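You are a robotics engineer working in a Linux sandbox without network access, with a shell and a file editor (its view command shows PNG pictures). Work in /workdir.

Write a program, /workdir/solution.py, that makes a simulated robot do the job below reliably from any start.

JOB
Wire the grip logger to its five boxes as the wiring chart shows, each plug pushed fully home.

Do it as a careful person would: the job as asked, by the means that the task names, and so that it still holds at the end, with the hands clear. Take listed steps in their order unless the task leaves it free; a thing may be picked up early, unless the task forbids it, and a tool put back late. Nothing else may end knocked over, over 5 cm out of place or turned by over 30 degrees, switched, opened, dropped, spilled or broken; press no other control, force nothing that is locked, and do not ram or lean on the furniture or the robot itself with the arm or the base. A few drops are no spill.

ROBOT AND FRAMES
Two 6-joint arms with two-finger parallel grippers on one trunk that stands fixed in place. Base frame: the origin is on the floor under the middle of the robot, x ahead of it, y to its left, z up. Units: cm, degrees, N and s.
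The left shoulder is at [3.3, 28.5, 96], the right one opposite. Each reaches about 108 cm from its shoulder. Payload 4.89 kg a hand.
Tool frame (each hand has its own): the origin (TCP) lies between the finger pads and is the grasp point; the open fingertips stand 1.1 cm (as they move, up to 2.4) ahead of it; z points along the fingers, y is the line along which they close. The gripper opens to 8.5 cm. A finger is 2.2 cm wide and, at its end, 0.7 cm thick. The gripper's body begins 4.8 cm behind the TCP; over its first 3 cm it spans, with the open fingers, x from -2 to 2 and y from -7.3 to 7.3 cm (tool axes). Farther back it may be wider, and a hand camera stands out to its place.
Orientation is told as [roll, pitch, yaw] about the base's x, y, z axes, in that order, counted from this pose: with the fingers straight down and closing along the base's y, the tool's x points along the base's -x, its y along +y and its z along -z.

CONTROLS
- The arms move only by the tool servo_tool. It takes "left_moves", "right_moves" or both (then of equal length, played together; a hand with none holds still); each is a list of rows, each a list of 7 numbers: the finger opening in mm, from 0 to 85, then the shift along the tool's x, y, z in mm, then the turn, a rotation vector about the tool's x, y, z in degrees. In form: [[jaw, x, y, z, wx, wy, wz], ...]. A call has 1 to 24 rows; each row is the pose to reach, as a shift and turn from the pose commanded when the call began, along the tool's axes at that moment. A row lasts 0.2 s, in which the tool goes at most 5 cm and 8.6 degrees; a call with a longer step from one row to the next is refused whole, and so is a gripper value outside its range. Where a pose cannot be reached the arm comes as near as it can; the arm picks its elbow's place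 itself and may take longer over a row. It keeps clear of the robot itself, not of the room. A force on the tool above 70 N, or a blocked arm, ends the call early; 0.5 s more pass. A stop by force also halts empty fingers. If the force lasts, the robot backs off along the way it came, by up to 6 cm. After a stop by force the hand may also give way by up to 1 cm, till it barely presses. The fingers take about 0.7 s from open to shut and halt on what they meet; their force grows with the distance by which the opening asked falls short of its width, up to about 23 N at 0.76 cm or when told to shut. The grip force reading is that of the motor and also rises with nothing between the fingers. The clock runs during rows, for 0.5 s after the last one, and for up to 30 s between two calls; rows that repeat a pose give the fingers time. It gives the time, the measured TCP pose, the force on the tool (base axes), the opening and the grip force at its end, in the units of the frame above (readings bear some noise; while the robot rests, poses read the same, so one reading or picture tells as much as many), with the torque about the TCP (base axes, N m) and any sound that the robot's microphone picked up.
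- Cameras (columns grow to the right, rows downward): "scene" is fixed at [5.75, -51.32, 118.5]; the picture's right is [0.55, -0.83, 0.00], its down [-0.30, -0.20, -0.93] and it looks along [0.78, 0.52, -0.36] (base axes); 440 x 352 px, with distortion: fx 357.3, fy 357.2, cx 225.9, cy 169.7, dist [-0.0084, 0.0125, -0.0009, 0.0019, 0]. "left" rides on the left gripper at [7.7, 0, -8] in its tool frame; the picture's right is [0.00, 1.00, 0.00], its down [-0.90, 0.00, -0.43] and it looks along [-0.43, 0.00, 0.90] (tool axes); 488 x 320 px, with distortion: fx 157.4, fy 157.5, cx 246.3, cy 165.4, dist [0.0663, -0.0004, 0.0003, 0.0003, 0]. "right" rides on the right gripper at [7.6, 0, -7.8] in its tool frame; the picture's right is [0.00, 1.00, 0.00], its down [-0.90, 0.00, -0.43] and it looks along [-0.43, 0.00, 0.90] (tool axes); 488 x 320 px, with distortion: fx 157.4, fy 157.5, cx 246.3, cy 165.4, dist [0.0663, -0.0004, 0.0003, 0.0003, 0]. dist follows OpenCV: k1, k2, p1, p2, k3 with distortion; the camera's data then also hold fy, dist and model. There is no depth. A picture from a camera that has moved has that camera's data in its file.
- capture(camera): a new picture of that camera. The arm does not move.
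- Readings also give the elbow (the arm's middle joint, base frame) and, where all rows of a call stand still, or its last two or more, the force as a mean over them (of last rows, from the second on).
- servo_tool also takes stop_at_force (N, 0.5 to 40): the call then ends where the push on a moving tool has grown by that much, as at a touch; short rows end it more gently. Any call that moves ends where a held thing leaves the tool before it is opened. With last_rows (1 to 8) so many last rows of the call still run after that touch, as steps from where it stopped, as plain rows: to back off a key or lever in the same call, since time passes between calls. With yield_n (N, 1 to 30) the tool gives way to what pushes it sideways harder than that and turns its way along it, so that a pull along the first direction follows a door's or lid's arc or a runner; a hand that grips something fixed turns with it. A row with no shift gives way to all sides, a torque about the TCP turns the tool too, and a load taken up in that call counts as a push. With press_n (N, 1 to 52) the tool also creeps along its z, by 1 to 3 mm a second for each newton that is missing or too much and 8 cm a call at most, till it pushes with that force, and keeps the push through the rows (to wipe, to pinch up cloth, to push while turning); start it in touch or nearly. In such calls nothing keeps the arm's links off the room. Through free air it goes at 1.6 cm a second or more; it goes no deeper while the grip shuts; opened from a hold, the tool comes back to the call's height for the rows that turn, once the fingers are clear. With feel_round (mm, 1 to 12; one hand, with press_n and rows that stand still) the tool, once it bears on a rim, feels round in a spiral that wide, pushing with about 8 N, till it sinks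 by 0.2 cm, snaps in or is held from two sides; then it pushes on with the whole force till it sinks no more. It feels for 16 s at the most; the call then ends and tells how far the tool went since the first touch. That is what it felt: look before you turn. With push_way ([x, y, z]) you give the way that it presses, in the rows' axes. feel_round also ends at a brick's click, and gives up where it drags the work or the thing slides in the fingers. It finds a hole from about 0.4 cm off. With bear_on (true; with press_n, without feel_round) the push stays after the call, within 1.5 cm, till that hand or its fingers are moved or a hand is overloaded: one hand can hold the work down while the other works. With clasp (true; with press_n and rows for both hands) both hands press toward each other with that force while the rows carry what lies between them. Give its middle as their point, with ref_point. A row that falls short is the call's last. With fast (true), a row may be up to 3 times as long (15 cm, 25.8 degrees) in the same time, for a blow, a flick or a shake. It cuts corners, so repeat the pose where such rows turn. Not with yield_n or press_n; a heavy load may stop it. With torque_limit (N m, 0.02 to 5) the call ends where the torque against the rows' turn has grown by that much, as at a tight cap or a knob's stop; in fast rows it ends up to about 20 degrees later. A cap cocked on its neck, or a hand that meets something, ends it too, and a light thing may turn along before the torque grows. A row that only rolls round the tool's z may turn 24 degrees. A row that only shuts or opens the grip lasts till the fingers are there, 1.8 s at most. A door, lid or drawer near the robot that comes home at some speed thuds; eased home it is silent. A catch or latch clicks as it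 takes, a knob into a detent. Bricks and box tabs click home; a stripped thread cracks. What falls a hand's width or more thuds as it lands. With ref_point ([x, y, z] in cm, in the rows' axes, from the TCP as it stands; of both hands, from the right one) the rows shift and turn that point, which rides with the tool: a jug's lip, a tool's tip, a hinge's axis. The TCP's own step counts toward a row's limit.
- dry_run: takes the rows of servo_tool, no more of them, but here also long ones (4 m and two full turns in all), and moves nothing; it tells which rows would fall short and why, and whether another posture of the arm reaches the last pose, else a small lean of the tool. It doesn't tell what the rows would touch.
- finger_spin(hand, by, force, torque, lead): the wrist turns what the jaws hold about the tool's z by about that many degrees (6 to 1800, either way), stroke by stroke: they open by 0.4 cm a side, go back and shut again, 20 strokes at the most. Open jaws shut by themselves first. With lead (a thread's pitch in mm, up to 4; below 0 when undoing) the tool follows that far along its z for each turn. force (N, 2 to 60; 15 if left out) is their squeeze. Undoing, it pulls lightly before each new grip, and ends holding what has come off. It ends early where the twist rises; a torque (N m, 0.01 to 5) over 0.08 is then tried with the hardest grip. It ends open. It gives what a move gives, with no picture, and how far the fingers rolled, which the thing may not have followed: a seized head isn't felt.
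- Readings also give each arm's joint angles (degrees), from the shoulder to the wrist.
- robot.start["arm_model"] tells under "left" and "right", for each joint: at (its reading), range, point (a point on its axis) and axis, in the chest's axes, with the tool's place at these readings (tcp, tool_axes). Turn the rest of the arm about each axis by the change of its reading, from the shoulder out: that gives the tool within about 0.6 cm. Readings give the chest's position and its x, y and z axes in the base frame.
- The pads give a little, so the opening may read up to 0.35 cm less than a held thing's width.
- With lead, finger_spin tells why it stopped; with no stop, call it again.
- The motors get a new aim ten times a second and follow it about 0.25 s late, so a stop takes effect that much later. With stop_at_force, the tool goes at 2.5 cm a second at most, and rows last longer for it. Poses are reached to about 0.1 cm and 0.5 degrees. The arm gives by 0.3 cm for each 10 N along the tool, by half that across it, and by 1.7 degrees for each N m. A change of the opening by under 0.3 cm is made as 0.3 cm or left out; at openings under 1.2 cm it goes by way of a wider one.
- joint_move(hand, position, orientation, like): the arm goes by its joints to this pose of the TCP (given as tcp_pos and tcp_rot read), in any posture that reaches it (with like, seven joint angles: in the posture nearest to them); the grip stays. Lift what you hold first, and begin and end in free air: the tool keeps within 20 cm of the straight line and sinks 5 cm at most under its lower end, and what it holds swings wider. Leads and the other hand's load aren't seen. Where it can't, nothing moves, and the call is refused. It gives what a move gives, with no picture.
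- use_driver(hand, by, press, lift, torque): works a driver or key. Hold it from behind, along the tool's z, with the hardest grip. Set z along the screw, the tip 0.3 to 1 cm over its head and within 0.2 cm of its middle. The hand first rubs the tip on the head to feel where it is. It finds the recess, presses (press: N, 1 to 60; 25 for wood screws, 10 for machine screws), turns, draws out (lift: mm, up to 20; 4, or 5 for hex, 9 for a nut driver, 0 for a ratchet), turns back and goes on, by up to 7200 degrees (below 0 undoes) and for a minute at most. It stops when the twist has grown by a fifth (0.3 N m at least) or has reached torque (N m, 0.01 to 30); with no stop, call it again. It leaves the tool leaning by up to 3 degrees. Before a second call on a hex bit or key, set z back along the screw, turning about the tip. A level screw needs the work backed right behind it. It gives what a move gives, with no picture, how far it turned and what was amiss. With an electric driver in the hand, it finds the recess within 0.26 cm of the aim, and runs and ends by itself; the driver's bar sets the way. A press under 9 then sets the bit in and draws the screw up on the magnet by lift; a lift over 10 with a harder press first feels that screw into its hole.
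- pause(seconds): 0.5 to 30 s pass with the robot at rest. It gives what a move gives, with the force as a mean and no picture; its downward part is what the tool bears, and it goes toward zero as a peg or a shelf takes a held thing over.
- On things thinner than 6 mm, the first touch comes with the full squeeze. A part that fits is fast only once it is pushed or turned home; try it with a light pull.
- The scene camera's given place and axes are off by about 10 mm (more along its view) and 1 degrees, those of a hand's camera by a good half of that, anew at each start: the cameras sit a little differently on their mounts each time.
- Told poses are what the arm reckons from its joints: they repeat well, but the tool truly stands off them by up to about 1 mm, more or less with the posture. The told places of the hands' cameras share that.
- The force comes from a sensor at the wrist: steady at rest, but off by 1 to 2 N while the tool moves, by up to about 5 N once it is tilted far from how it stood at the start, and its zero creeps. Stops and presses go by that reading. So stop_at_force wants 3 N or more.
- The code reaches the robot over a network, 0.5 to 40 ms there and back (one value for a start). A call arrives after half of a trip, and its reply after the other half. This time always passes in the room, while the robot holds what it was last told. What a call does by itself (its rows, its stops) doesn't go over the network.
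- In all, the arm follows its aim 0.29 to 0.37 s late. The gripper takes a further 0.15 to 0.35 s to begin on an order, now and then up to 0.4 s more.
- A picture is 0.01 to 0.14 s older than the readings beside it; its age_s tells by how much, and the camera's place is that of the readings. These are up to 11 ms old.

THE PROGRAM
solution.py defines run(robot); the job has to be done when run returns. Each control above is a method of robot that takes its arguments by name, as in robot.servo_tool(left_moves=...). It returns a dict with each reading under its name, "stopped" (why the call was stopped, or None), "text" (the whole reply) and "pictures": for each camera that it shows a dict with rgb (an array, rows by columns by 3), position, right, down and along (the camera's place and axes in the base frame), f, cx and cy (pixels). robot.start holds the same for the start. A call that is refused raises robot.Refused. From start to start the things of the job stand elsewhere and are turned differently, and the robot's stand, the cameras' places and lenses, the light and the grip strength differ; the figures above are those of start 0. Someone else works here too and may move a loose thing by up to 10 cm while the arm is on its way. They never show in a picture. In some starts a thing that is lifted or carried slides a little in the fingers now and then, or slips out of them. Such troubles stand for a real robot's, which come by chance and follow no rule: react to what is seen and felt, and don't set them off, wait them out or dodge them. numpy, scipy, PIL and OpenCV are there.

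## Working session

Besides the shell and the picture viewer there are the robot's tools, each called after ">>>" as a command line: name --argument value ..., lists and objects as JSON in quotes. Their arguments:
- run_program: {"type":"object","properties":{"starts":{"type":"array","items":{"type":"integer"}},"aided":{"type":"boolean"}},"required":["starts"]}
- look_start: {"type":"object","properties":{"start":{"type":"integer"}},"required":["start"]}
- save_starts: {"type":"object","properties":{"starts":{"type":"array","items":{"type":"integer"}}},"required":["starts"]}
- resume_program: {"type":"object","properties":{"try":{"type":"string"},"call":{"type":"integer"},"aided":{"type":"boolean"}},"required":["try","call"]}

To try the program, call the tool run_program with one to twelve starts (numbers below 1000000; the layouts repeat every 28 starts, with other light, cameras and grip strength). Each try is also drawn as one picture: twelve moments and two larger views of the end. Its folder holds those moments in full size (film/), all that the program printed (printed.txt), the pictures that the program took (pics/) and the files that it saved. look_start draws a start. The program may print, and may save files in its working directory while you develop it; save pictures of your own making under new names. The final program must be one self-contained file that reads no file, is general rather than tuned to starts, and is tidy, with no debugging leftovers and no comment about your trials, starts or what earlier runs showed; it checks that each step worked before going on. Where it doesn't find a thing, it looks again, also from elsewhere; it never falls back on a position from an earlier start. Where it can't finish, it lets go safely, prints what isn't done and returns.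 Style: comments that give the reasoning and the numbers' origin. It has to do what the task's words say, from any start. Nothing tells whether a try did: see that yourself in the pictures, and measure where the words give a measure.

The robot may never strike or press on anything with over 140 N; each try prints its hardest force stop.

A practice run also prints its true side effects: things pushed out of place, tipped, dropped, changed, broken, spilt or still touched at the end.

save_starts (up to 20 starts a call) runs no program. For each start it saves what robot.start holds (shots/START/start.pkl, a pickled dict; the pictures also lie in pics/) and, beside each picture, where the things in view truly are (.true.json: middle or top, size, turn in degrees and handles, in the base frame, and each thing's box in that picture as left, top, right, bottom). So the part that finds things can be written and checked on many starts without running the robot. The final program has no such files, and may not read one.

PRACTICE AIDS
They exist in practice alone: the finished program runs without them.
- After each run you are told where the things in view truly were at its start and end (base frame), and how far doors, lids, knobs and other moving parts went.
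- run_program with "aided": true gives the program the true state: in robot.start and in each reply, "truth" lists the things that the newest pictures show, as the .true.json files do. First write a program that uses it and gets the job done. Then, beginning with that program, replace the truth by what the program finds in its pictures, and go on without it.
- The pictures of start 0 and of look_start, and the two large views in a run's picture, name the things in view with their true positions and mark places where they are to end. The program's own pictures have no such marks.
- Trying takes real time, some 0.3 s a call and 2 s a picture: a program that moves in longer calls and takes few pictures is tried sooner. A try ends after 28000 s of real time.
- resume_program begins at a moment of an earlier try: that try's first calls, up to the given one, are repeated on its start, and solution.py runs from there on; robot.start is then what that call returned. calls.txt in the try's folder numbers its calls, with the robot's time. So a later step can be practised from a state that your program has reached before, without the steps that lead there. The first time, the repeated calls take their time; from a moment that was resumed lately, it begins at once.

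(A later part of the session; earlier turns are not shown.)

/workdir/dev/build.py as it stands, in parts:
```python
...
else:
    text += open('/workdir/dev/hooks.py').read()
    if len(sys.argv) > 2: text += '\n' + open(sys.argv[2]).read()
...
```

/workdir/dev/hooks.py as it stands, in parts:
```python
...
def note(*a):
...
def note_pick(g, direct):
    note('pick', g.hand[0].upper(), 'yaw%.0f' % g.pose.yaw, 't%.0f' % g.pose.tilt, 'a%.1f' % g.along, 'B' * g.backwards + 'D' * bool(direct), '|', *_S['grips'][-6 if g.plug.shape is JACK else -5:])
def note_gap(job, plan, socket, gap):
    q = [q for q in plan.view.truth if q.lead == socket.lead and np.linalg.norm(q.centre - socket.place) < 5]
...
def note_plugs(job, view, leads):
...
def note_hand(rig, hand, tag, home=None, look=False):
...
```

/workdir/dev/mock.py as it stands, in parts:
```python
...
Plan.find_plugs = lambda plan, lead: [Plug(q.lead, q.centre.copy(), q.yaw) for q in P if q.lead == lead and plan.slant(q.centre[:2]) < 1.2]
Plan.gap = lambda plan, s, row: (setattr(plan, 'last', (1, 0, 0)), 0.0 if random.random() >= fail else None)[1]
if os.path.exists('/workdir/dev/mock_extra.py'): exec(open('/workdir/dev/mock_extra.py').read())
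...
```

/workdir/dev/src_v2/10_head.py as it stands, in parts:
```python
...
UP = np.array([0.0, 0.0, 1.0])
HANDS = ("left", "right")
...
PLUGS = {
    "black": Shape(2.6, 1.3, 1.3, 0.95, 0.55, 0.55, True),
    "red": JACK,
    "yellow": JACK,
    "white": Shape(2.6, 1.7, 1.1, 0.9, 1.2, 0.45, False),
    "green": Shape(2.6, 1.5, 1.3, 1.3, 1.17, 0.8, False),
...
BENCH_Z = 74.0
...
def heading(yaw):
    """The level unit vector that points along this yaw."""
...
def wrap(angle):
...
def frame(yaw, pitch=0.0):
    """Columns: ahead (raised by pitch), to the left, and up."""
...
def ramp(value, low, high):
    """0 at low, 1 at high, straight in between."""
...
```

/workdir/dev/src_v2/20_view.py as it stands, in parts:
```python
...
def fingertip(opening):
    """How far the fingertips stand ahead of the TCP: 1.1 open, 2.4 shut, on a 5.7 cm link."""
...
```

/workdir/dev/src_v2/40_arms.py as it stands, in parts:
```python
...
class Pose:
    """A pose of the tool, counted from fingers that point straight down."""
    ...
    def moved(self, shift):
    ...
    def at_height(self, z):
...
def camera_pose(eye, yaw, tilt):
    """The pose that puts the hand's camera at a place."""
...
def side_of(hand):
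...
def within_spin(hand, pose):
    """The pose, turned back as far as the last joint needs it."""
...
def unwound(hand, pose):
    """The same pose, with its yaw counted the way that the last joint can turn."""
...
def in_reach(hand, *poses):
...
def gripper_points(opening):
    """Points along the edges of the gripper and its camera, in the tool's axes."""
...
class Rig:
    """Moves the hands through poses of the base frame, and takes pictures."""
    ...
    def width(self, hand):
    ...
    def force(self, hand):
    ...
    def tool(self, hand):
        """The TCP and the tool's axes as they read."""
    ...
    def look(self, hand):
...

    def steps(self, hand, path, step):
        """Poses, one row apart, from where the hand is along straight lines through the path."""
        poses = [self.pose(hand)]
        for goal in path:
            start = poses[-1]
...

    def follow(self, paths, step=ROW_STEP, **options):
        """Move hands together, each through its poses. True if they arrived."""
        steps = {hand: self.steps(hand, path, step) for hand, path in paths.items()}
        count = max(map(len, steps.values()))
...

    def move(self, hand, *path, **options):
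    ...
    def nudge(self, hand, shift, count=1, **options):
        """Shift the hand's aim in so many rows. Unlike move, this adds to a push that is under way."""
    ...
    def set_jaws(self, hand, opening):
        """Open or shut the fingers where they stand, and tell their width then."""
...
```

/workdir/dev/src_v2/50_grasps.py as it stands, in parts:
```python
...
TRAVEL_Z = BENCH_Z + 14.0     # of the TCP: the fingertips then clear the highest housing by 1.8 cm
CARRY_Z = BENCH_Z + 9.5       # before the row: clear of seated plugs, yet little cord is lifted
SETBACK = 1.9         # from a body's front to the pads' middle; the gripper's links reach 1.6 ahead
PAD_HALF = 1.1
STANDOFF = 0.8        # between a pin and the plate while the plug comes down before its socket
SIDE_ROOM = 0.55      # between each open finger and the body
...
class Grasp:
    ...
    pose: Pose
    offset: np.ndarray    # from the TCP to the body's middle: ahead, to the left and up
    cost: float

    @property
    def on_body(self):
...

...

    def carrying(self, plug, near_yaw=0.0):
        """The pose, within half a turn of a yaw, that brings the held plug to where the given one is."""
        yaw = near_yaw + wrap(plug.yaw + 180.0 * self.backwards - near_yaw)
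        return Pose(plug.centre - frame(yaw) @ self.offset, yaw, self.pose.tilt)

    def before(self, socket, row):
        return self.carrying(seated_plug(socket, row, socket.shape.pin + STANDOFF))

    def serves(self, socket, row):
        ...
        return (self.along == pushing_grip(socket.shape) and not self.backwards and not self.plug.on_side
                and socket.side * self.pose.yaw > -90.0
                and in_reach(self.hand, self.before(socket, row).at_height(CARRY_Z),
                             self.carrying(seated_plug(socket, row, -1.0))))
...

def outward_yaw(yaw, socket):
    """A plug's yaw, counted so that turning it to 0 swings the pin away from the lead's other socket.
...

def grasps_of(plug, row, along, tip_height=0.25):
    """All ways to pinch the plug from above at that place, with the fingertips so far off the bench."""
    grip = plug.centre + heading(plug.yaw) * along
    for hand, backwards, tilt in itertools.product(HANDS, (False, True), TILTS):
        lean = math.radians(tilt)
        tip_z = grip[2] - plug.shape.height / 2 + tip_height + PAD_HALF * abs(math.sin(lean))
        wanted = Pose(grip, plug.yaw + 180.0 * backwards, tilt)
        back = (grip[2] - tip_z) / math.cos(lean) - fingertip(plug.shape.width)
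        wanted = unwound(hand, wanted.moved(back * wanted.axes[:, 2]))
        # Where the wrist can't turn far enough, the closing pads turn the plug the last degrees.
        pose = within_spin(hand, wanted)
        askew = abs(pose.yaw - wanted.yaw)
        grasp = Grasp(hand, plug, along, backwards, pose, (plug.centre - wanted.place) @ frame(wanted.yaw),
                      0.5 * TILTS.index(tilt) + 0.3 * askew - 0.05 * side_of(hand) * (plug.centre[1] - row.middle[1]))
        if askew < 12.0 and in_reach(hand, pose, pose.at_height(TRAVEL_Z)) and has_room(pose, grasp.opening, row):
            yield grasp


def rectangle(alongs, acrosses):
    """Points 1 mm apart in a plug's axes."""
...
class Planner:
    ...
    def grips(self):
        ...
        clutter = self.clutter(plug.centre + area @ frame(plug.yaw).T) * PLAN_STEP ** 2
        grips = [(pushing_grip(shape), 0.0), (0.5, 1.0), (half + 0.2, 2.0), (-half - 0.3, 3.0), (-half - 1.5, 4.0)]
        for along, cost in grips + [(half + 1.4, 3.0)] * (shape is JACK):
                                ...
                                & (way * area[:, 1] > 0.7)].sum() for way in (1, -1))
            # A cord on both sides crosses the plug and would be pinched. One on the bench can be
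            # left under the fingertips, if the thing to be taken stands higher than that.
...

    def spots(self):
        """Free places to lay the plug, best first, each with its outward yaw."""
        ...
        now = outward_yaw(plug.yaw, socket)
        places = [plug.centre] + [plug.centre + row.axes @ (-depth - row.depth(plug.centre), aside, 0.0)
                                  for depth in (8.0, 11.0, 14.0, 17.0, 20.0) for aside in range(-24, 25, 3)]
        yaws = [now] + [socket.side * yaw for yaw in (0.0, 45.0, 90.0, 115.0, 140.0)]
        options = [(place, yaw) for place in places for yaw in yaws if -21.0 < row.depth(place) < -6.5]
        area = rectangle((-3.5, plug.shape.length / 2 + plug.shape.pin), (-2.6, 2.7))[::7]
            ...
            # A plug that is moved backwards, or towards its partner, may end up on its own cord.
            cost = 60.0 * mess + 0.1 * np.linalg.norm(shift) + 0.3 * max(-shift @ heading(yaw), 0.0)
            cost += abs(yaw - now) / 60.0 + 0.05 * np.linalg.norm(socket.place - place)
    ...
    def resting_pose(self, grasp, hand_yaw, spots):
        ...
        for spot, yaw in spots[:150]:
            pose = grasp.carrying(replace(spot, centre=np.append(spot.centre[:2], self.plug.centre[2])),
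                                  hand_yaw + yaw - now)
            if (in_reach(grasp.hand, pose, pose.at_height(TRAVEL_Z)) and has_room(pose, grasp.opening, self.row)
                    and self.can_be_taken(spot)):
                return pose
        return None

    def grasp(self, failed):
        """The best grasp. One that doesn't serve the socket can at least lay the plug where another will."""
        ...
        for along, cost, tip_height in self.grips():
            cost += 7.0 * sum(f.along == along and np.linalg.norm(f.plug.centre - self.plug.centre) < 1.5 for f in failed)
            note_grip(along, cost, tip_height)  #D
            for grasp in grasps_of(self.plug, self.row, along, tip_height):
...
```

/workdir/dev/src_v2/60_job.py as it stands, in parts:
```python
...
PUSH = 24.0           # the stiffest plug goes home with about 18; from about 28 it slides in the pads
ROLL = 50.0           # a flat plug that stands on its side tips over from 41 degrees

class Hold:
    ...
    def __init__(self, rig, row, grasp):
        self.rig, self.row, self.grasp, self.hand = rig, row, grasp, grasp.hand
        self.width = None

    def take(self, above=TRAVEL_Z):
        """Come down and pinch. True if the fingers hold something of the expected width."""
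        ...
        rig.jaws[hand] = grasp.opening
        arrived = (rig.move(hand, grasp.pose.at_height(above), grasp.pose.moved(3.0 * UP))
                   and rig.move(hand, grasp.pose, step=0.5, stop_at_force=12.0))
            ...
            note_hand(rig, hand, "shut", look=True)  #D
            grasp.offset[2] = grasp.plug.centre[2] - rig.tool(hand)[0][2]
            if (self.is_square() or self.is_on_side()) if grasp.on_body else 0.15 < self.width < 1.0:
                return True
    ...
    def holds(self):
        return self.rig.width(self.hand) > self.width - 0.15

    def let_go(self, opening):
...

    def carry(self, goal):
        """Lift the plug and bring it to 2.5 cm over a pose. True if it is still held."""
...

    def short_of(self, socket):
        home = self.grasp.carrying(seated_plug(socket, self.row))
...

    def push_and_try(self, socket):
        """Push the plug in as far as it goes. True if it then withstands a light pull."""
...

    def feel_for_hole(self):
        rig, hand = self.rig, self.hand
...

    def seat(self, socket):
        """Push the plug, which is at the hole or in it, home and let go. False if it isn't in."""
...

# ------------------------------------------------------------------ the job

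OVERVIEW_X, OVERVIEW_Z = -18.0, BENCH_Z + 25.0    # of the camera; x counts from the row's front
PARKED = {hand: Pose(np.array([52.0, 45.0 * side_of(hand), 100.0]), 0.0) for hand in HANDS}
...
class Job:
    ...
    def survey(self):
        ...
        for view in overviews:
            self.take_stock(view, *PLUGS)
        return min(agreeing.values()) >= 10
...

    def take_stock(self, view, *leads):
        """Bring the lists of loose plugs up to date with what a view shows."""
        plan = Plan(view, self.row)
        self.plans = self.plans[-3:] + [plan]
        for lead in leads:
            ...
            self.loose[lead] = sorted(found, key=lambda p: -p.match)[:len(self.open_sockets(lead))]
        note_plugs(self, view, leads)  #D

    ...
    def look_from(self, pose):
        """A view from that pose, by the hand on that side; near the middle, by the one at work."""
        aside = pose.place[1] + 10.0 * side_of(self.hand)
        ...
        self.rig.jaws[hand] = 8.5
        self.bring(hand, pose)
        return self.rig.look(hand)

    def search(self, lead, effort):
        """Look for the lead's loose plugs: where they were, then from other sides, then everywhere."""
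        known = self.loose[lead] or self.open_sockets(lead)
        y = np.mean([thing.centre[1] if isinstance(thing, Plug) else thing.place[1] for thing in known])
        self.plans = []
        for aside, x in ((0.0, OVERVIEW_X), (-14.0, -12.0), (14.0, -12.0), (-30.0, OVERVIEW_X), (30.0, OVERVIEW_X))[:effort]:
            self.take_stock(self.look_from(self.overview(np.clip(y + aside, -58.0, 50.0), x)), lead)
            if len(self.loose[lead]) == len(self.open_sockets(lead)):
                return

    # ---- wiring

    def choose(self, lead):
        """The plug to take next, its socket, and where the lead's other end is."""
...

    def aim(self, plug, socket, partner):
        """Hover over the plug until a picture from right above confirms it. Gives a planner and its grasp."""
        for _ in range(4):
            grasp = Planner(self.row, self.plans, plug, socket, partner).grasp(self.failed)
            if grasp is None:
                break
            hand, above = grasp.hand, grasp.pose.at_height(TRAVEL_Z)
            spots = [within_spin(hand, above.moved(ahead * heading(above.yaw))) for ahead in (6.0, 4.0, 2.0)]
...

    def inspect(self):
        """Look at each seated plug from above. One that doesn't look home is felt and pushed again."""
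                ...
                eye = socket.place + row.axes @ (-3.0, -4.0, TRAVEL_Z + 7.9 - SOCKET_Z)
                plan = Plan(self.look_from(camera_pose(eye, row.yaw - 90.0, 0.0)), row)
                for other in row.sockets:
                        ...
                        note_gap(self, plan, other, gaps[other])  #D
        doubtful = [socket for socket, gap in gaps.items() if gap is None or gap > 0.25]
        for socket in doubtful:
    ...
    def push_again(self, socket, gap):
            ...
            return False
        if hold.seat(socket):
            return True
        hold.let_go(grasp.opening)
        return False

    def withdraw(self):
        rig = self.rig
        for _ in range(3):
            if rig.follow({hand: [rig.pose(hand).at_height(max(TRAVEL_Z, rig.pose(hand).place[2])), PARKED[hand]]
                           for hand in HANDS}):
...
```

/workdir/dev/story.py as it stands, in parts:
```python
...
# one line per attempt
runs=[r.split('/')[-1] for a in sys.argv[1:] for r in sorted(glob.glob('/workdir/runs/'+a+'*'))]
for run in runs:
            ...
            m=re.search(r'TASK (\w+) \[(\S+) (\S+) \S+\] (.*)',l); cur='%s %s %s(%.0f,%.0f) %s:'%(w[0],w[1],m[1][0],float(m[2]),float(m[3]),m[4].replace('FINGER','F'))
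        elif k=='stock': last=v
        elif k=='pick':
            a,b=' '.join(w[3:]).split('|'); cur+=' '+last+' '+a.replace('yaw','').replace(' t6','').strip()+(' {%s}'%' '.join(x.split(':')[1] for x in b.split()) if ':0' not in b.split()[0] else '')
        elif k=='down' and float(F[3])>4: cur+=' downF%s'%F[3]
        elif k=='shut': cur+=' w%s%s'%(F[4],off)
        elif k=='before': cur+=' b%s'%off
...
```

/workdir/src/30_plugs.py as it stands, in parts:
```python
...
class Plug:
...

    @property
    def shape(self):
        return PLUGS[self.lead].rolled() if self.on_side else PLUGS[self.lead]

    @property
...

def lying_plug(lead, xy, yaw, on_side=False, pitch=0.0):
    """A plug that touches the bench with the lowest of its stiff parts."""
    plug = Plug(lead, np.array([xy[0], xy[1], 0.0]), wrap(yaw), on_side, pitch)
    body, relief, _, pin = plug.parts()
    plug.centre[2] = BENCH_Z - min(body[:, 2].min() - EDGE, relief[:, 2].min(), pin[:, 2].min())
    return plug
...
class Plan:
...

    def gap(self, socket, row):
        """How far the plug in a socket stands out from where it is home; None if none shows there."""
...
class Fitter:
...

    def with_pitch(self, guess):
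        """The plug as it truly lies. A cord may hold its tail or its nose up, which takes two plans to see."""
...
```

```bash
cd /workdir; python3 - <<'E'
def edit(p):
    global s,path
    if 'path' in globals(): open(path,'w').write(s)
    if p: path=p; s=open(p).read()
def rep(a,b):
    global s
    assert s.count(a)==1,(s.count(a),a); s=s.replace(a,b)
def between(a,b,new):
    global s
    i=s.index(a); j=s.index(b,i) if b else len(s); s=s[:i]+new+s[j:]

edit('src/30_plugs.py')
rep('''def lying_plug(lead, xy, yaw, on_side=False, pitch=0.0):
    """A plug that touches the bench with the lowest of its stiff parts."""''','''def lying_plug(lead, xy, yaw, on_side=False, pitch=0.0, lift=0.0):
    """A plug whose lowest stiff part touches the bench, or lies so far above it."""''')
rep("plug.centre[2] = BENCH_Z - min(","plug.centre[2] = BENCH_Z + lift - min(")
between('    def with_pitch(self, guess):',None,'''    def measure(self, guess):
        """The plug as it truly lies. Cords may hold up its tail, its nose or both, which takes views from both sides."""
        def fit(plug, pitches, lifts, angles, reach):
            options = {self.best([lying_plug(plug.lead, plug.centre, plug.yaw + angle, plug.on_side, pitch, lift)
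                                  for angle in angles], reach): lift for pitch in pitches for lift in lifts}
            # Most plugs lie flat, so anything else has to fit clearly better.
            return max(options.items(), key=lambda o: o[0].match - 0.002 * abs(o[0].pitch) - 0.06 * o[1])

        plug, lift = fit(self.either_way(guess), range(-20, 13, 4), (0.0, 0.4), (-4, 0, 4), 5)
        plug, lift = fit(plug, [plug.pitch], np.arange(0.0, 1.0, 0.15), (-2, 0, 2), 3)
        plug, lift = fit(plug, plug.pitch + np.arange(-4, 5, 2), {max(lift - 0.15, 0.0), lift, lift + 0.15}, (-1, 1), 3)
        self.last = lift  #D
        return plug
''')
rep('''    def gap(self, socket, row):''','''    def cord_pieces(self, lead):
        """Places and yaws where the lead's cord runs straight, with room for a finger on each side."""
        own, anything = self.surely(lead), np.max([self.surely(other) for other in PLUGS], axis=0)
        y, x = np.mgrid[-20:21, -20:21] * PLAN_STEP
        yaws, scores = range(0, 180, 15), []
        for c, s, _ in map(heading, yaws):
            pads, across = np.abs(c * x + s * y) < 1.2, np.abs(c * y - s * x)
            core, sides = 1.0 * pads * (across < 0.15), 1.0 * pads * (across > 0.6) * (across < 1.6)
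            scores.append(cv2.filter2D(own, -1, core / core.sum()) - 4.0 * cv2.filter2D(anything, -1, sides / sides.sum()))
        best, pieces = np.max(scores, axis=0) * self.unseated, []
        while best.max() > 0.55:
            line, column = np.unravel_index(best.argmax(), best.shape)
            cv2.circle(best, (int(column), int(line)), 15, 0.0, -1)
            pieces.append((self.grid[line, column], yaws[np.argmax([score[line, column] for score in scores])]))
        return pieces

    def gap(self, socket, row):''')

edit('src/50_grasps.py')
rep('''CARRY_Z = BENCH_Z + 9.5       # before the row: clear of seated plugs, yet little cord is lifted
''','''CARRY_Z = BENCH_Z + 9.5       # before the row: clear of seated plugs, yet little cord is lifted
SHIFT_Z = BENCH_Z + 6.0       # over the open bench; the less cord is lifted, the flatter it lies again
DRAW = 2.5            # how far a plug is drawn forwards as it is laid down, to take up its cord's slack
''')
rep("offset: np.ndarray    # from the TCP to the body's middle: ahead, to the left and up","offset: np.ndarray    # from the TCP to the body's middle, in the plug's axes")
rep('''    @property
    def on_body(self):
        return abs(self.along) < self.plug.shape.length / 2 + PAD_HALF
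''','''    lean: float           # the hand's tilt while the plug is level

    @property
    def on_body(self):
        return on_body(self.plug, self.along)
''')
rep('''    cost: float

    lean''','''    cost: float
    lean''')
rep('''        """The pose, within half a turn of a yaw, that brings the held plug to where the given one is."""
        yaw = near_yaw + wrap(plug.yaw + 180.0 * self.backwards - near_yaw)
        return Pose(plug.centre - frame(yaw) @ self.offset, yaw, self.pose.tilt)
''','''        """The pose, within half a turn of a yaw, that brings the held plug to where the given level one is."""
        yaw = near_yaw + wrap(plug.yaw + 180.0 * self.backwards - near_yaw)
        return Pose(plug.centre - plug.axes @ self.offset, yaw, self.lean)

    def drawn_from(self, pose):
        """Where the plug is carried to, so as to be drawn from there to rest at that pose."""
        return pose.moved(-DRAW * heading(pose.yaw + 180.0 * self.backwards))
''')
rep('''                and socket.side * self.pose.yaw > -90.0
''','''                and self.lean >= 0.0 and socket.side * self.pose.yaw > -90.0
''')
rep('''def outward_yaw(''','''def on_body(plug, along):
    return abs(along) < plug.shape.length / 2 + PAD_HALF


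def outward_yaw(''')
between('def grasps_of(','def rectangle(','''def grasps_of(plug, row, along, tip_height=0.25):
    """All ways to pinch the plug from above at that place, with the fingertips at least so far off the bench."""
    grip = plug.centre + plug.axes[:, 0] * along
    lowest = max(BENCH_Z + tip_height, (grip[2] - plug.shape.height / 2 + 0.25) * on_body(plug, along))
    for hand, backwards, lean in itertools.product(HANDS, (False, True), TILTS):
        wanted = Pose(grip, plug.yaw + 180.0 * backwards, lean + plug.pitch * (-1.0 if backwards else 1.0))
        tilt = math.radians(wanted.tilt)
        back = (grip[2] - lowest - PAD_HALF * abs(math.sin(tilt))) / math.cos(tilt) - fingertip(plug.shape.width)
        wanted = unwound(hand, wanted.moved(back * wanted.axes[:, 2]))
        # Where the wrist can't turn far enough, the closing pads turn the plug the last degrees.
        pose = within_spin(hand, wanted)
        askew = abs(pose.yaw - wanted.yaw)
        cost = 0.5 * TILTS.index(lean) + 0.3 * askew - 0.05 * side_of(hand) * (plug.centre[1] - row.middle[1])
        grasp = Grasp(hand, plug, along, backwards, pose, (plug.centre - wanted.place) @ plug.axes, cost, lean)
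        if askew < 12.0 and in_reach(hand, pose, pose.at_height(TRAVEL_Z)) and has_room(pose, grasp.opening, row):
            yield grasp


''')
rep("(half + 0.2, 2.0)","(half, 2.0)")
between('''            # A cord on both sides crosses the plug''','''    def spots(self):''','''            # A cord on both sides or on top crosses the plug, and would be caught between the fingers.
            cost += 45.0 * (min(beside) + clutter[pads & (y < side)].sum() * on_body(plug, along)) + 25.0 * ahead
            # One on the bench can be left under the fingertips, if the thing to be taken stands higher.
            if on_body(plug, along):
                yield along, cost + 2.0 * under, 0.55 if under > 0.08 else 0.25
            else:
                yield along, cost + 8.0 * under, 0.12

''')
rep("for depth in (8.0, 11.0, 14.0, 17.0, 20.0)","for depth in (9.5, 12.0, 14.5, 17.0, 19.5)")
rep("if -21.0 < row.depth(place) < -6.5]","if -21.0 < row.depth(place) < -9.0]")
rep("        places = [plug.centre] + [","        places = [plug.centre + DRAW * heading(plug.yaw)] + [")
rep('''                                  for depth in''','''                                                              for depth in''')
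rep("cost = 60.0 * mess + 0.1 * np.linalg.norm(shift) + 0.3 * max(-shift @ heading(yaw), 0.0)","cost = 100.0 * mess + 0.1 * np.linalg.norm(shift) + 0.3 * max(DRAW - shift @ heading(yaw), 0.0)")
rep('''            pose = grasp.carrying(replace(spot, centre=np.append(spot.centre[:2], self.plug.centre[2])),
                                  hand_yaw + yaw - now)
            if (in_reach(grasp.hand, pose, pose.at_height(TRAVEL_Z)) and has_room(pose, grasp.opening, self.row)
                    and self.can_be_taken(spot)):
                return pose
''','''            pose = grasp.carrying(lying_plug(spot.lead, spot.centre, spot.yaw, grasp.plug.on_side), hand_yaw + yaw - now)
            if grasp.can_rest(pose, self.row) and self.can_be_taken(spot):
                return pose
''')
rep('''    def before(self, socket, row):''','''    def can_rest(self, pose, row):
        poses = pose, self.drawn_from(pose)
        return (in_reach(self.hand, pose.at_height(TRAVEL_Z), *poses)
                and all(has_room(p, self.opening, row) for p in poses))

    def before(self, socket, row):''')
rep('''            cost += 7.0 * sum(f.along == along and np.linalg.norm(f.plug.centre - self.plug.centre) < 1.5 for f in failed)
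''','''            # What spoilt a grasp here is likely to spoil one whose pads cover much the same place.
            cost += 12.0 * sum(ramp(abs(f.along - along), 2 * PAD_HALF, 0.0) for f in failed
                               if np.linalg.norm(f.plug.centre - self.plug.centre) < 1.5)
''')
rep('''        return None

    def grasp(self, failed):''','''        return None

    def grasp(self, failed):''')

edit('src/60_job.py')
rep('''ROLL = 50.0 ''','''SNAG = 14.0           # a dragged lead pulls with 1 or 2 N; much more means that a cord has caught
ROLL = 50.0 ''')
rep('''        self.width = None
''','''        self.width = None       # of what the fingers have shut on
        self.unloaded = None    # the force as it reads before a push
''')
rep('''    def take(self, above=TRAVEL_Z):''','''    def take(self):''')
rep("grasp.pose.at_height(above)","grasp.pose.at_height(TRAVEL_Z)")
rep("            grasp.offset[2] = grasp.plug.centre[2] - rig.tool(hand)[0][2]\n","            grasp.offset[2] += grasp.pose.place[2] - rig.tool(hand)[0][2]\n")
between('    def carry(self, goal):','    def short_of(self, socket):','''    def carry(self, goal, height):
        """Lift the plug and bring it to 2.5 cm over a pose. True if it is still held.

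        If something holds it back, it is returned to where it lay: there the cords are slack.
        """
        rig, hand, row = self.rig, self.hand, self.row
        path = [rig.pose(hand).moved(0.5 * UP)]
        # Nearer to the row than 6.5 cm, a plug could rise into a seated one or swing into a housing.
        grip = path[0].place + fingertip(self.width) * path[0].axes[:, 2]
        path.append(path[0].moved(-max(row.depth(grip) + 6.5, 0.0) * row.inward))
        across = [path[-1].at_height(height), goal.at_height(height)]
        if not all(has_room(pose, self.width, row) for pose in Rig.between(hand, across, 3.0)):
            across = [pose.at_height(TRAVEL_Z) for pose in across]
        arrived = rig.move(hand, *path, *across, goal.moved(2.5 * UP), step=2.0, stop_at_force=SNAG)
        note_hand(rig, hand, "carried")  #D
        if not arrived and self.holds():
            note_hand(rig, hand, "SNAGGED", look=True)  #D
            if rig.move(hand, path[1].at_height(rig.pose(hand).place[2]), *path[::-1], step=2.0, stop_at_force=SNAG):
                rig.move(hand, path[0].moved(-0.5 * UP), step=0.4, stop_at_force=6.0)
        if not (arrived and self.holds()):
            self.let_go(self.grasp.opening)
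        return self.holds()

    def lay_down(self, pose, roll=0.0):
        """Lay the plug on the bench; with a roll, so that it tips over as the fingers open. True if it got there."""
        rig, hand, grasp = self.rig, self.hand, self.grasp
        if roll:
            body = pose.axes.T @ frame(pose.yaw + 180.0 * grasp.backwards) @ grasp.offset
            rolled = within_spin(hand, replace(pose, roll=roll))
            rolled = rolled.moved((pose.axes - rolled.axes) @ body)
            lowest = (rolled.place + gripper_points(grasp.opening) @ rolled.axes.T)[:, 2].min()
            pose = rolled.moved((BENCH_Z + 0.1 - lowest) * UP)
        note("lay", pose.place, round(pose.yaw), roll)  #D
        if not self.carry(grasp.drawn_from(pose), CARRY_Z if roll else SHIFT_Z):
            return False
        rig.move(hand, pose.moved(0.6 * UP), pose, step=0.4, stop_at_force=6.0)
        note_hand(rig, hand, "laid", look=True)  #D
        self.let_go(grasp.opening)
        return True

''')
rep('''        return self.rig.width(self.hand) > self.width - 0.15
''','''        return self.rig.jaws[self.hand] == 0.0 and self.rig.width(self.hand) > self.width - 0.15
''')
between('    def push_and_try(self, socket):','    def feel_for_hole(self):','''    def is_fast(self):
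        """Whether the plug withstands a light pull. Some come out with 3 N, so the pull begins from rest."""
        self.aim_for(3.0)
        self.aim_for(-4.0)
        note("    pull", 0, round(self.pushing(), 1))  #D
        return self.holds() and self.pushing() < -1.7

''')
between('    def seat(self, socket):','# ------------------------------------------------------------------ the job','''    def enter(self, socket):
        """Push the plug, which is at the hole or in it, in. True if it is so deep that it would stay by itself."""
        self.unloaded = self.rig.force(self.hand)
        self.push(socket)
        # On the hole's rim even the shortest pin stops 0.5 cm short, with the pads' give.
        arrived = self.short_of(socket) < 0.25
        if not self.is_fast():
            if not self.holds():
                return False
            self.feel_for_hole()
            self.push(socket)
            if not (self.is_fast() or arrived):
                return False
        self.push(socket)
        return self.holds() and self.short_of(socket) < 0.5 * socket.shape.pin + 0.05

    def seat(self, socket):
        """Push the plug, which is in its hole, fully home and let go. False if it didn't stay there."""
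        rig, hand = self.rig, self.hand
        for _ in range(3):
            # A plug that sits askew in the pads jams before it is home; let go, it lines up with the hole.
            self.aim_for(1.0)
            rig.set_jaws(hand, self.width + 0.5)
            if self.short_of(socket) < -0.3:    # it has slid back in the pads
                rig.nudge(hand, self.short_of(socket) * self.row.inward)
            rig.set_jaws(hand, 0.0)
            if not self.holds():
                note("FELL")  #D
                break
            self.push(socket)
            if abs(self.short_of(socket)) < 0.4:
                break
        stayed = self.holds()
        if stayed:
            self.aim_for(3.0)
        self.let_go(self.width + 1.0)
        return stayed

    def insert(self, socket):
        """True if the plug is home. If it didn't go in, the hand still holds it before the socket."""
        rig, hand = self.rig, self.hand
        before = self.grasp.before(socket, self.row)
        if not (self.carry(before, CARRY_Z) and rig.move(hand, before, step=0.5, stop_at_force=10.0)):
            return False
        note_hand(rig, hand, "before", look=True)  #D
        if self.enter(socket):
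            return self.seat(socket)
        note_hand(rig, hand, "BLOCKED", look=True)  #D
        rig.move(hand, before, step=0.5)
        return False


''')
rep('''    def take_stock(self, view, *leads):
        """Bring the lists of loose plugs up to date with what a view shows."""
        plan = Plan(view, self.row)
''','''    def take_stock(self, plan, *leads):
        """Bring the lists of loose plugs up to date with what a plan shows."""
''')
rep("self.take_stock(view, *PLUGS)","self.take_stock(Plan(view, self.row), *PLUGS)")
rep("note_plugs(self, view, leads)","note_plugs(self, plan.view, leads)")
rep('''        """A view from that pose, by''','''        """A plan from that pose, by''')
rep('''        self.bring(hand, pose)
        return self.rig.look(hand)
''','''        self.bring(hand, pose)
        return Plan(self.rig.look(hand), self.row)

    def look_over(self, grasp, aside=0.0):
        """A plan from above a grasp or from beside that, by its hand. None if the hand can't go there."""
        hand, above = grasp.hand, replace(grasp.pose.at_height(TRAVEL_Z), tilt=TILTS[0])
        # The camera sits 8.5 cm behind the fingers; with it straight above, heights don't shift anything.
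        poses = [within_spin(hand, replace(above, tilt=tilt).moved(frame(above.yaw) @ (ahead, share * aside, 0.0)))
                 for share in (1.0, 0.7) for ahead in (6.0, 3.0, 0.0) for tilt in (above.tilt, grasp.pose.tilt)]
        pose = next((pose for pose in poses if in_reach(hand, pose) and has_room(pose, 8.5, self.row, 1.0)), None)
        if pose is None:
            return None
        self.rig.jaws[hand] = 8.5
        self.bring(hand, pose)
        return Plan(self.rig.look(hand), self.row)
''')
rep("plan = Plan(self.look_from(camera_pose(eye, row.yaw - 90.0, 0.0)), row)","plan = self.look_from(camera_pose(eye, row.yaw - 90.0, 0.0))")
between('    def aim(self, plug, socket, partner):','    def inspect(self):','''    def measure(self, grasp):
        """Look at a grasp's plug from both sides and from above. Gives it as it lies now; None if it is gone."""
        lead, old = grasp.plug.lead, grasp.plug
        towards = np.sign((self.rig.pose(grasp.hand).place - old.centre) @ heading(grasp.pose.yaw + 90.0)) or 1.0
        near, above, far = (self.look_over(grasp, aside * towards) for aside in (ASIDE, 0.0, -ASIDE))
        if above is None:
            return None
        self.take_stock(above, lead)
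        plug = min(self.loose[lead], key=lambda p: np.linalg.norm(p.centre - old.centre), default=old)
        if plug is old or np.linalg.norm(plug.centre - old.centre) > 8.0:
            return None
        fitter = Fitter({plan: plan.evidence(lead, plan.unseated) for plan in (near, above, far) if plan})
        measured = fitter.measure(plug)
        note_measure(fitter, plug, measured)  #D
        self.loose[lead] = [measured if other is plug else other for other in self.loose[lead]]
        # The views disagree if someone has moved the plug between them.
        return measured if measured.match > 0.55 * plug.match else None

    def attempt(self, plug, socket, partner):
        """Take one plug to its socket, or at least to a better place. True if either was done."""
        note("TASK", plug.lead, plug.centre, round(plug.yaw), socket.name)  #D
        measured_for = None
        for _ in range(4):
            planner = Planner(self.row, self.plans, plug, socket, partner)
            grasp = planner.grasp(self.failed)
            if grasp is None:
                note("NOGRASP")  #D
                self.draw_out(plug.lead, plug.centre)
                return False
            if measured_for and measured_for.is_like(grasp):
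                return self.handle(planner, grasp)
            plug, measured_for = self.measure(grasp), grasp
            if plug is None:
                break
        note("UNSURE")  #D
        return False

    def handle(self, planner, grasp):
        plug, socket = grasp.plug, planner.socket
        note_pick(grasp, grasp.serves(socket, self.row))  #D
        hold = Hold(self.rig, self.row, grasp)
        if not hold.take():
            self.failed.append(grasp)
            return False
        # The fingers tell better than the pictures whether the plug lies flat.
        plug.on_side = grasp.on_body and hold.is_on_side()
        direct = grasp.serves(socket, self.row)
        if direct and hold.insert(socket):
            socket.filled = True
            self.loose[plug.lead].remove(plug)
            note("SEATED")  #D
            return True
        if hold.holds():
            pose = planner.resting_pose(grasp, self.rig.pose(grasp.hand).yaw, planner.spots()) or grasp.pose
            if hold.lay_down(pose, plug.on_side * ROLL * (-1) ** socket.failures):
                self.loose[plug.lead].remove(plug)
                self.loose[plug.lead].append(lying_plug(plug.lead, pose.place, pose.yaw))
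                return not direct and not plug.on_side
        elif self.rig.jaws[grasp.hand] == 0.0:
            hold.let_go(grasp.opening)
        note("LOST")  #D
        self.failed.append(grasp)
        return False

    def cord_grasp(self, plans, lead, worth):
        """The grasp of that free piece of the lead's cord whose place is worth most."""
        pieces = [piece for plan in plans for piece in plan.cord_pieces(lead) if self.row.depth(piece[0]) < -3.0]
        for place, yaw in sorted(pieces, key=lambda piece: -worth(piece[0])):
            # The piece is taken like the cord 3 cm behind a plug.
            grasps = list(grasps_of(lying_plug(lead, place + 3.0 * heading(yaw), yaw), self.row, -3.0, 0.12))
            if grasps:
                return min(grasps, key=lambda grasp: grasp.cost + abs(grasp.pose.yaw) / 60.0)
        return None

    def draw_out(self, lead, stuck=None):
        """Pull a plug that is hidden, or stuck at that place, onto the open bench by its cord."""
        note("TASK", lead, np.zeros(3) if stuck is None else stuck, 0, "DRAW")  #D
        row = self.row
        ends = [s.place for s in row.sockets if s.lead == lead and s.filled]
        ends += [p.centre for p in self.loose[lead] if stuck is None or np.linalg.norm(p.centre - stuck) > 2.0]

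        def worth(place):
            """Near the plug, or else far from the lead's other end; and not where a grasp has failed."""
            tried = 8.0 * sum(np.linalg.norm(f.pose.place - place) < 3.5 for f in self.failed if not f.on_body)
            if stuck is not None:
                return -abs(np.linalg.norm(place - stuck) - 5.0) - tried
            return min((np.linalg.norm(place - end) for end in ends), default=0.0) - tried

        rough = self.cord_grasp(self.plans, lead, worth)
        above = rough and self.look_over(rough)
        grasp = above and self.cord_grasp([above], lead, lambda place: -np.linalg.norm(place - rough.pose.place))
        if not grasp:
            return
        start = grasp.pose.place
        stuck = start if stuck is None else stuck

        def cost(pose):
            """Little where the cord draws the plug by 10 cm, without pulling on its other end."""
            drawn = np.linalg.norm(pose.place - stuck) - np.linalg.norm(start - stuck)
            spans = [np.linalg.norm(pose.place - end) for end in ends]
            return abs(drawn - 10.0) + 0.1 * np.linalg.norm(pose.place - start) + max([0.0] + [span - 26.0 for span in spans])

        goals = [grasp.pose.moved(row.axes @ (-depth - row.depth(start), aside, 0.1))
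                 for depth in (15.0, 18.0, 21.0) for aside in range(-15, 16, 3)]
        goal = min((goal for goal in goals if grasp.can_rest(goal, row)), key=cost, default=None)
        if goal:
            note_pick(grasp, False)  #D
            self.bring(grasp.hand, grasp.pose.at_height(TRAVEL_Z))
            hold = Hold(self.rig, row, grasp)
            if not (hold.take() and hold.lay_down(goal)):
                self.failed.append(grasp)

    def wire(self, lead):
        for _ in range(12):
            sockets = self.open_sockets(lead)
            if not sockets:
                return
            self.search(lead, 5)
            if not self.loose[lead]:
                note("NOTFOUND")  #D
                self.draw_out(lead)
                continue
            plug, socket, partner = self.choose(lead)
            if not self.attempt(plug, socket, partner):
                socket.failures += 1
                if socket.failures % 4 == 0:
                    self.search(lead, 5)
                    self.draw_out(lead, plug.centre)

''')
rep("gap is None or gap > 0.25]","gap is None or gap > 0.17]")
rep('''        if hold.seat(socket):
            return True
        hold.let_go(grasp.opening)
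        return False
''','''        if hold.enter(socket):
            return hold.seat(socket)
        hold.let_go(grasp.opening)
        return False
''')
rep("OVERVIEW_X, OVERVIEW_Z =","ASIDE = 14.0          # of a view from beside a plug, which then sees it 33 degrees from above\nOVERVIEW_X, OVERVIEW_Z =")
rep("        for _ in range(3):\n            for lead in ORDER","        for _ in range(4):\n            for lead in ORDER")

edit('src/50_grasps.py')
rep('''    def carrying(self, plug''','''    def is_like(self, other):
        """Whether pictures that were taken for this grasp serve the other one too."""
        return (self.hand == other.hand and abs(self.pose.yaw - other.pose.yaw) < 45.0
                and np.linalg.norm(self.plug.centre - other.plug.centre) < 4.0)

    def carrying(self, plug''')

edit('src/40_arms.py')
rep('''    def steps(self, hand, path, step):
        """Poses, one row apart, from where the hand is along straight lines through the path."""
        poses = [self.pose(hand)]
        for goal in path:''','''    @staticmethod
    def between(hand, path, step):
        """Poses, one row apart, along straight lines from the path's first pose through the others."""
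        poses = [path[0]]
        for goal in path[1:]:''')
rep("self.steps(hand, path, step) for hand","self.between(hand, [self.pose(hand), *path], step) for hand")

edit('dev/hooks.py')
rep("def note_gap(",'''def note_measure(fitter, single, p):
    plans = list(fitter.evidence); T = [q for q in plans[-1].view.truth if q.lead == p.lead]
    s = 'v%d n%d m%.2f/%.2f p%.0f l%.2f' % (plans[0].view.index, len(plans), p.match, single.match, p.pitch, fitter.last) + ' S' * p.on_side
    if T:
        q = min(T, key=lambda q: np.linalg.norm(q.centre - p.centre))
        s += ' | true p%.0f d %s y%.0f' % (q.pitch, (p.centre - q.centre) @ frame(q.yaw), wrap(p.yaw - q.yaw))
    note('  measure', s)
def note_gap(''')
edit('dev/story.py')
rep("        elif k=='stock': last=v\n","""        elif k=='stock': last=v
        elif k=='measure':
            m=re.search(r'n(\\d) m(\\S+)/\\S+ p(\\S+) l(\\S+)( S)?(?: \\| true p(\\S+) d \\[(\\S+) (\\S+) (\\S+)\\] y(\\S+))?',l)
            if m[1]!='3' or float(m[3]) or float(m[4]) or m[5] or (m[6] and (abs(float(m[6]))>2 or abs(float(m[9]))>.15 or abs(float(m[10]))>8)): cur+=' <n%s m%s p%s l%.1f%s%s>'%(m[1],m[2],m[3],float(m[4]),m[5] or '',' t%s dz%.1f y%s'%(m[6],float(m[9]),m[10]) if m[6] else '')
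""")
edit(None)
E
python3 - <<'E'
s=open('/workdir/dev/mock.py').read()
s=s.replace("Plan.gap =","Fitter.measure = lambda f, p: (setattr(f, 'last', 0), replace(p, pitch=random.choice([0, 0, -12, 6]) if fail else 0))[1]\nPlan.cord_pieces = lambda plan, lead: [(q.centre - 5 * heading(q.yaw), q.yaw) for q in P if q.lead == lead]\nPlan.gap =")
open('/workdir/dev/mock.py','w').write(s)
E
sed -i "s#'/workdir/runs/'+a+'\*'#'/workdir/runs/'+a+'*'#" dev/story.py
export OMP_NUM_THREADS=1 OPENBLAS_NUM_THREADS=1; python3 dev/build.py dev && time python3 dev/mock.py 5 && mkdir -p runs/mock && cp /tmp/mock/dev.txt runs/mock/ && python3 dev/story.py mock | cut -c1-200
```

```text
1607 lines
Still running in the background as job /tmp/bash_jobs.1000/b7642ddcab54 (pid 3528).
```

```bash
cd /workdir; kill -- -$(cat /tmp/bash_jobs.1000/b7642ddcab54/pid); mkdir -p runs/mock; cp /tmp/mock/dev.txt runs/mock/; python3 dev/story.py mock | cut -c1-200 | head -30; tail -5 /tmp/mock/dev.txt
```

```text
== mock
26 c23 g(84,-27) -149 NETWORK: v16 R 31 t24 a1.3 B w0.0
39 c37 g(84,-27) -149 NETWORK: v21 R 31 t24 a1.3 B {2^ 9 14 4^ 7} w0.0
51 c51 g(84,-27) -149 NETWORK: v26 R 31 t24 a1.3 B {4^ 16 26 4^ 7} w0.0
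63 c65 g(79,-17) -150 NET: v31 R 30 a-0.6 B w1.5 lay(77,-15,-40)
82 c82 g(84,-27) -149 NETWORK: v37 R 31 t24 a1.3 B {5^ 24 38 4^ 7} w0.0
94 c96 g(84,-27) 0 DRAW: v40 R -40 t12 a-3.0 B {5^ 24 38 4^ 7} w0.0
105 c107 g(77,-14) 140 NET: v45 R 140 a-0.6 D w1.5 b P0.0/24 -4N P0.0/24 FELL LOST
146 c143 g(84,-27) -149 NET: v55 R 31 t24 a1.3 B {7^ 32 50 4^ 7} w0.0
168 c165 g(84,-27) -149 NET: v64 R 31 t24 a1.3 B {9^ 39 62 4^ 7} w0.0
189 c187 g(84,-27) -149 NET: v73 R 31 t24 a1.3 B {10^ 47 74 4^ 7} w0.0
210 c209 g(84,-27) 0 DRAW:
221 c219 g(84,-27) -149 NET: v87 R 31 t24 a1.3 B {12^ 54 86 4^ 7} w0.0
243 c241 g(84,-27) -149 NET: v96 R 31 t24 a1.3 B {14^ 62 98 4^ 7} w0.0
264 c263 g(84,-27) -149 NET: v105 R 31 t24 a1.3 B {15^ 70 110 4^ 7} w0.0
276 c277 y(76,-9) 167 RIGHT F: v110 L -13 a-0.4 B w1.5 lay(75,-15,40)
299 c294 y(74,-15) -140 RIGHT F: v116 R -140 a-0.4 D w1.5 b P0.0/24 -4N P0.0/24 FELL LOST
355 c332 y(79,2) 167 CH B: <n2 m0.99 p0 l0.0> v126 R 167 a-0.4 D w1.5 b P0.0/24 -4N P0.0/24 FELL LOST NOTFOUND
410 c368 y(0,0) 0 DRAW: NOTFOUND
423 c378 y(0,0) 0 DRAW: NOTFOUND
434 c388 y(0,0) 0 DRAW: NOTFOUND
445 c398 y(0,0) 0 DRAW: NOTFOUND
455 c408 y(0,0) 0 DRAW: NOTFOUND
466 c418 y(0,0) 0 DRAW: NOTFOUND
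477 c428 y(0,0) 0 DRAW: NOTFOUND
488 c438 y(0,0) 0 DRAW: NOTFOUND
499 c448 y(0,0) 0 DRAW:
502 c450 w(79,-41) -136 VIDEO: v176 R 44 a-0.6 B w1.7 lay(77,-32,-40)
521 c467 w(77,-32) 140 VIDEO: v182 R 140 a-0.6 D w1.7 b P0.0/24 -4N P0.0/24 FELL LOST
562 c503 w(80,-49) -162 CAMERA: v192 R -162 a-0.6 D w1.7 b P0.0/24 -4N P0.0/24 FELL LOST NOTFOUND
 3838 c2920 TASK black [0. 0. 0.] 0 DRAW
 3840 c2922   stock v1338 
 3846 c2924   stock v1339 
 3852 c2926   stock v1340 
 3856 c2928   stock v1341 
```

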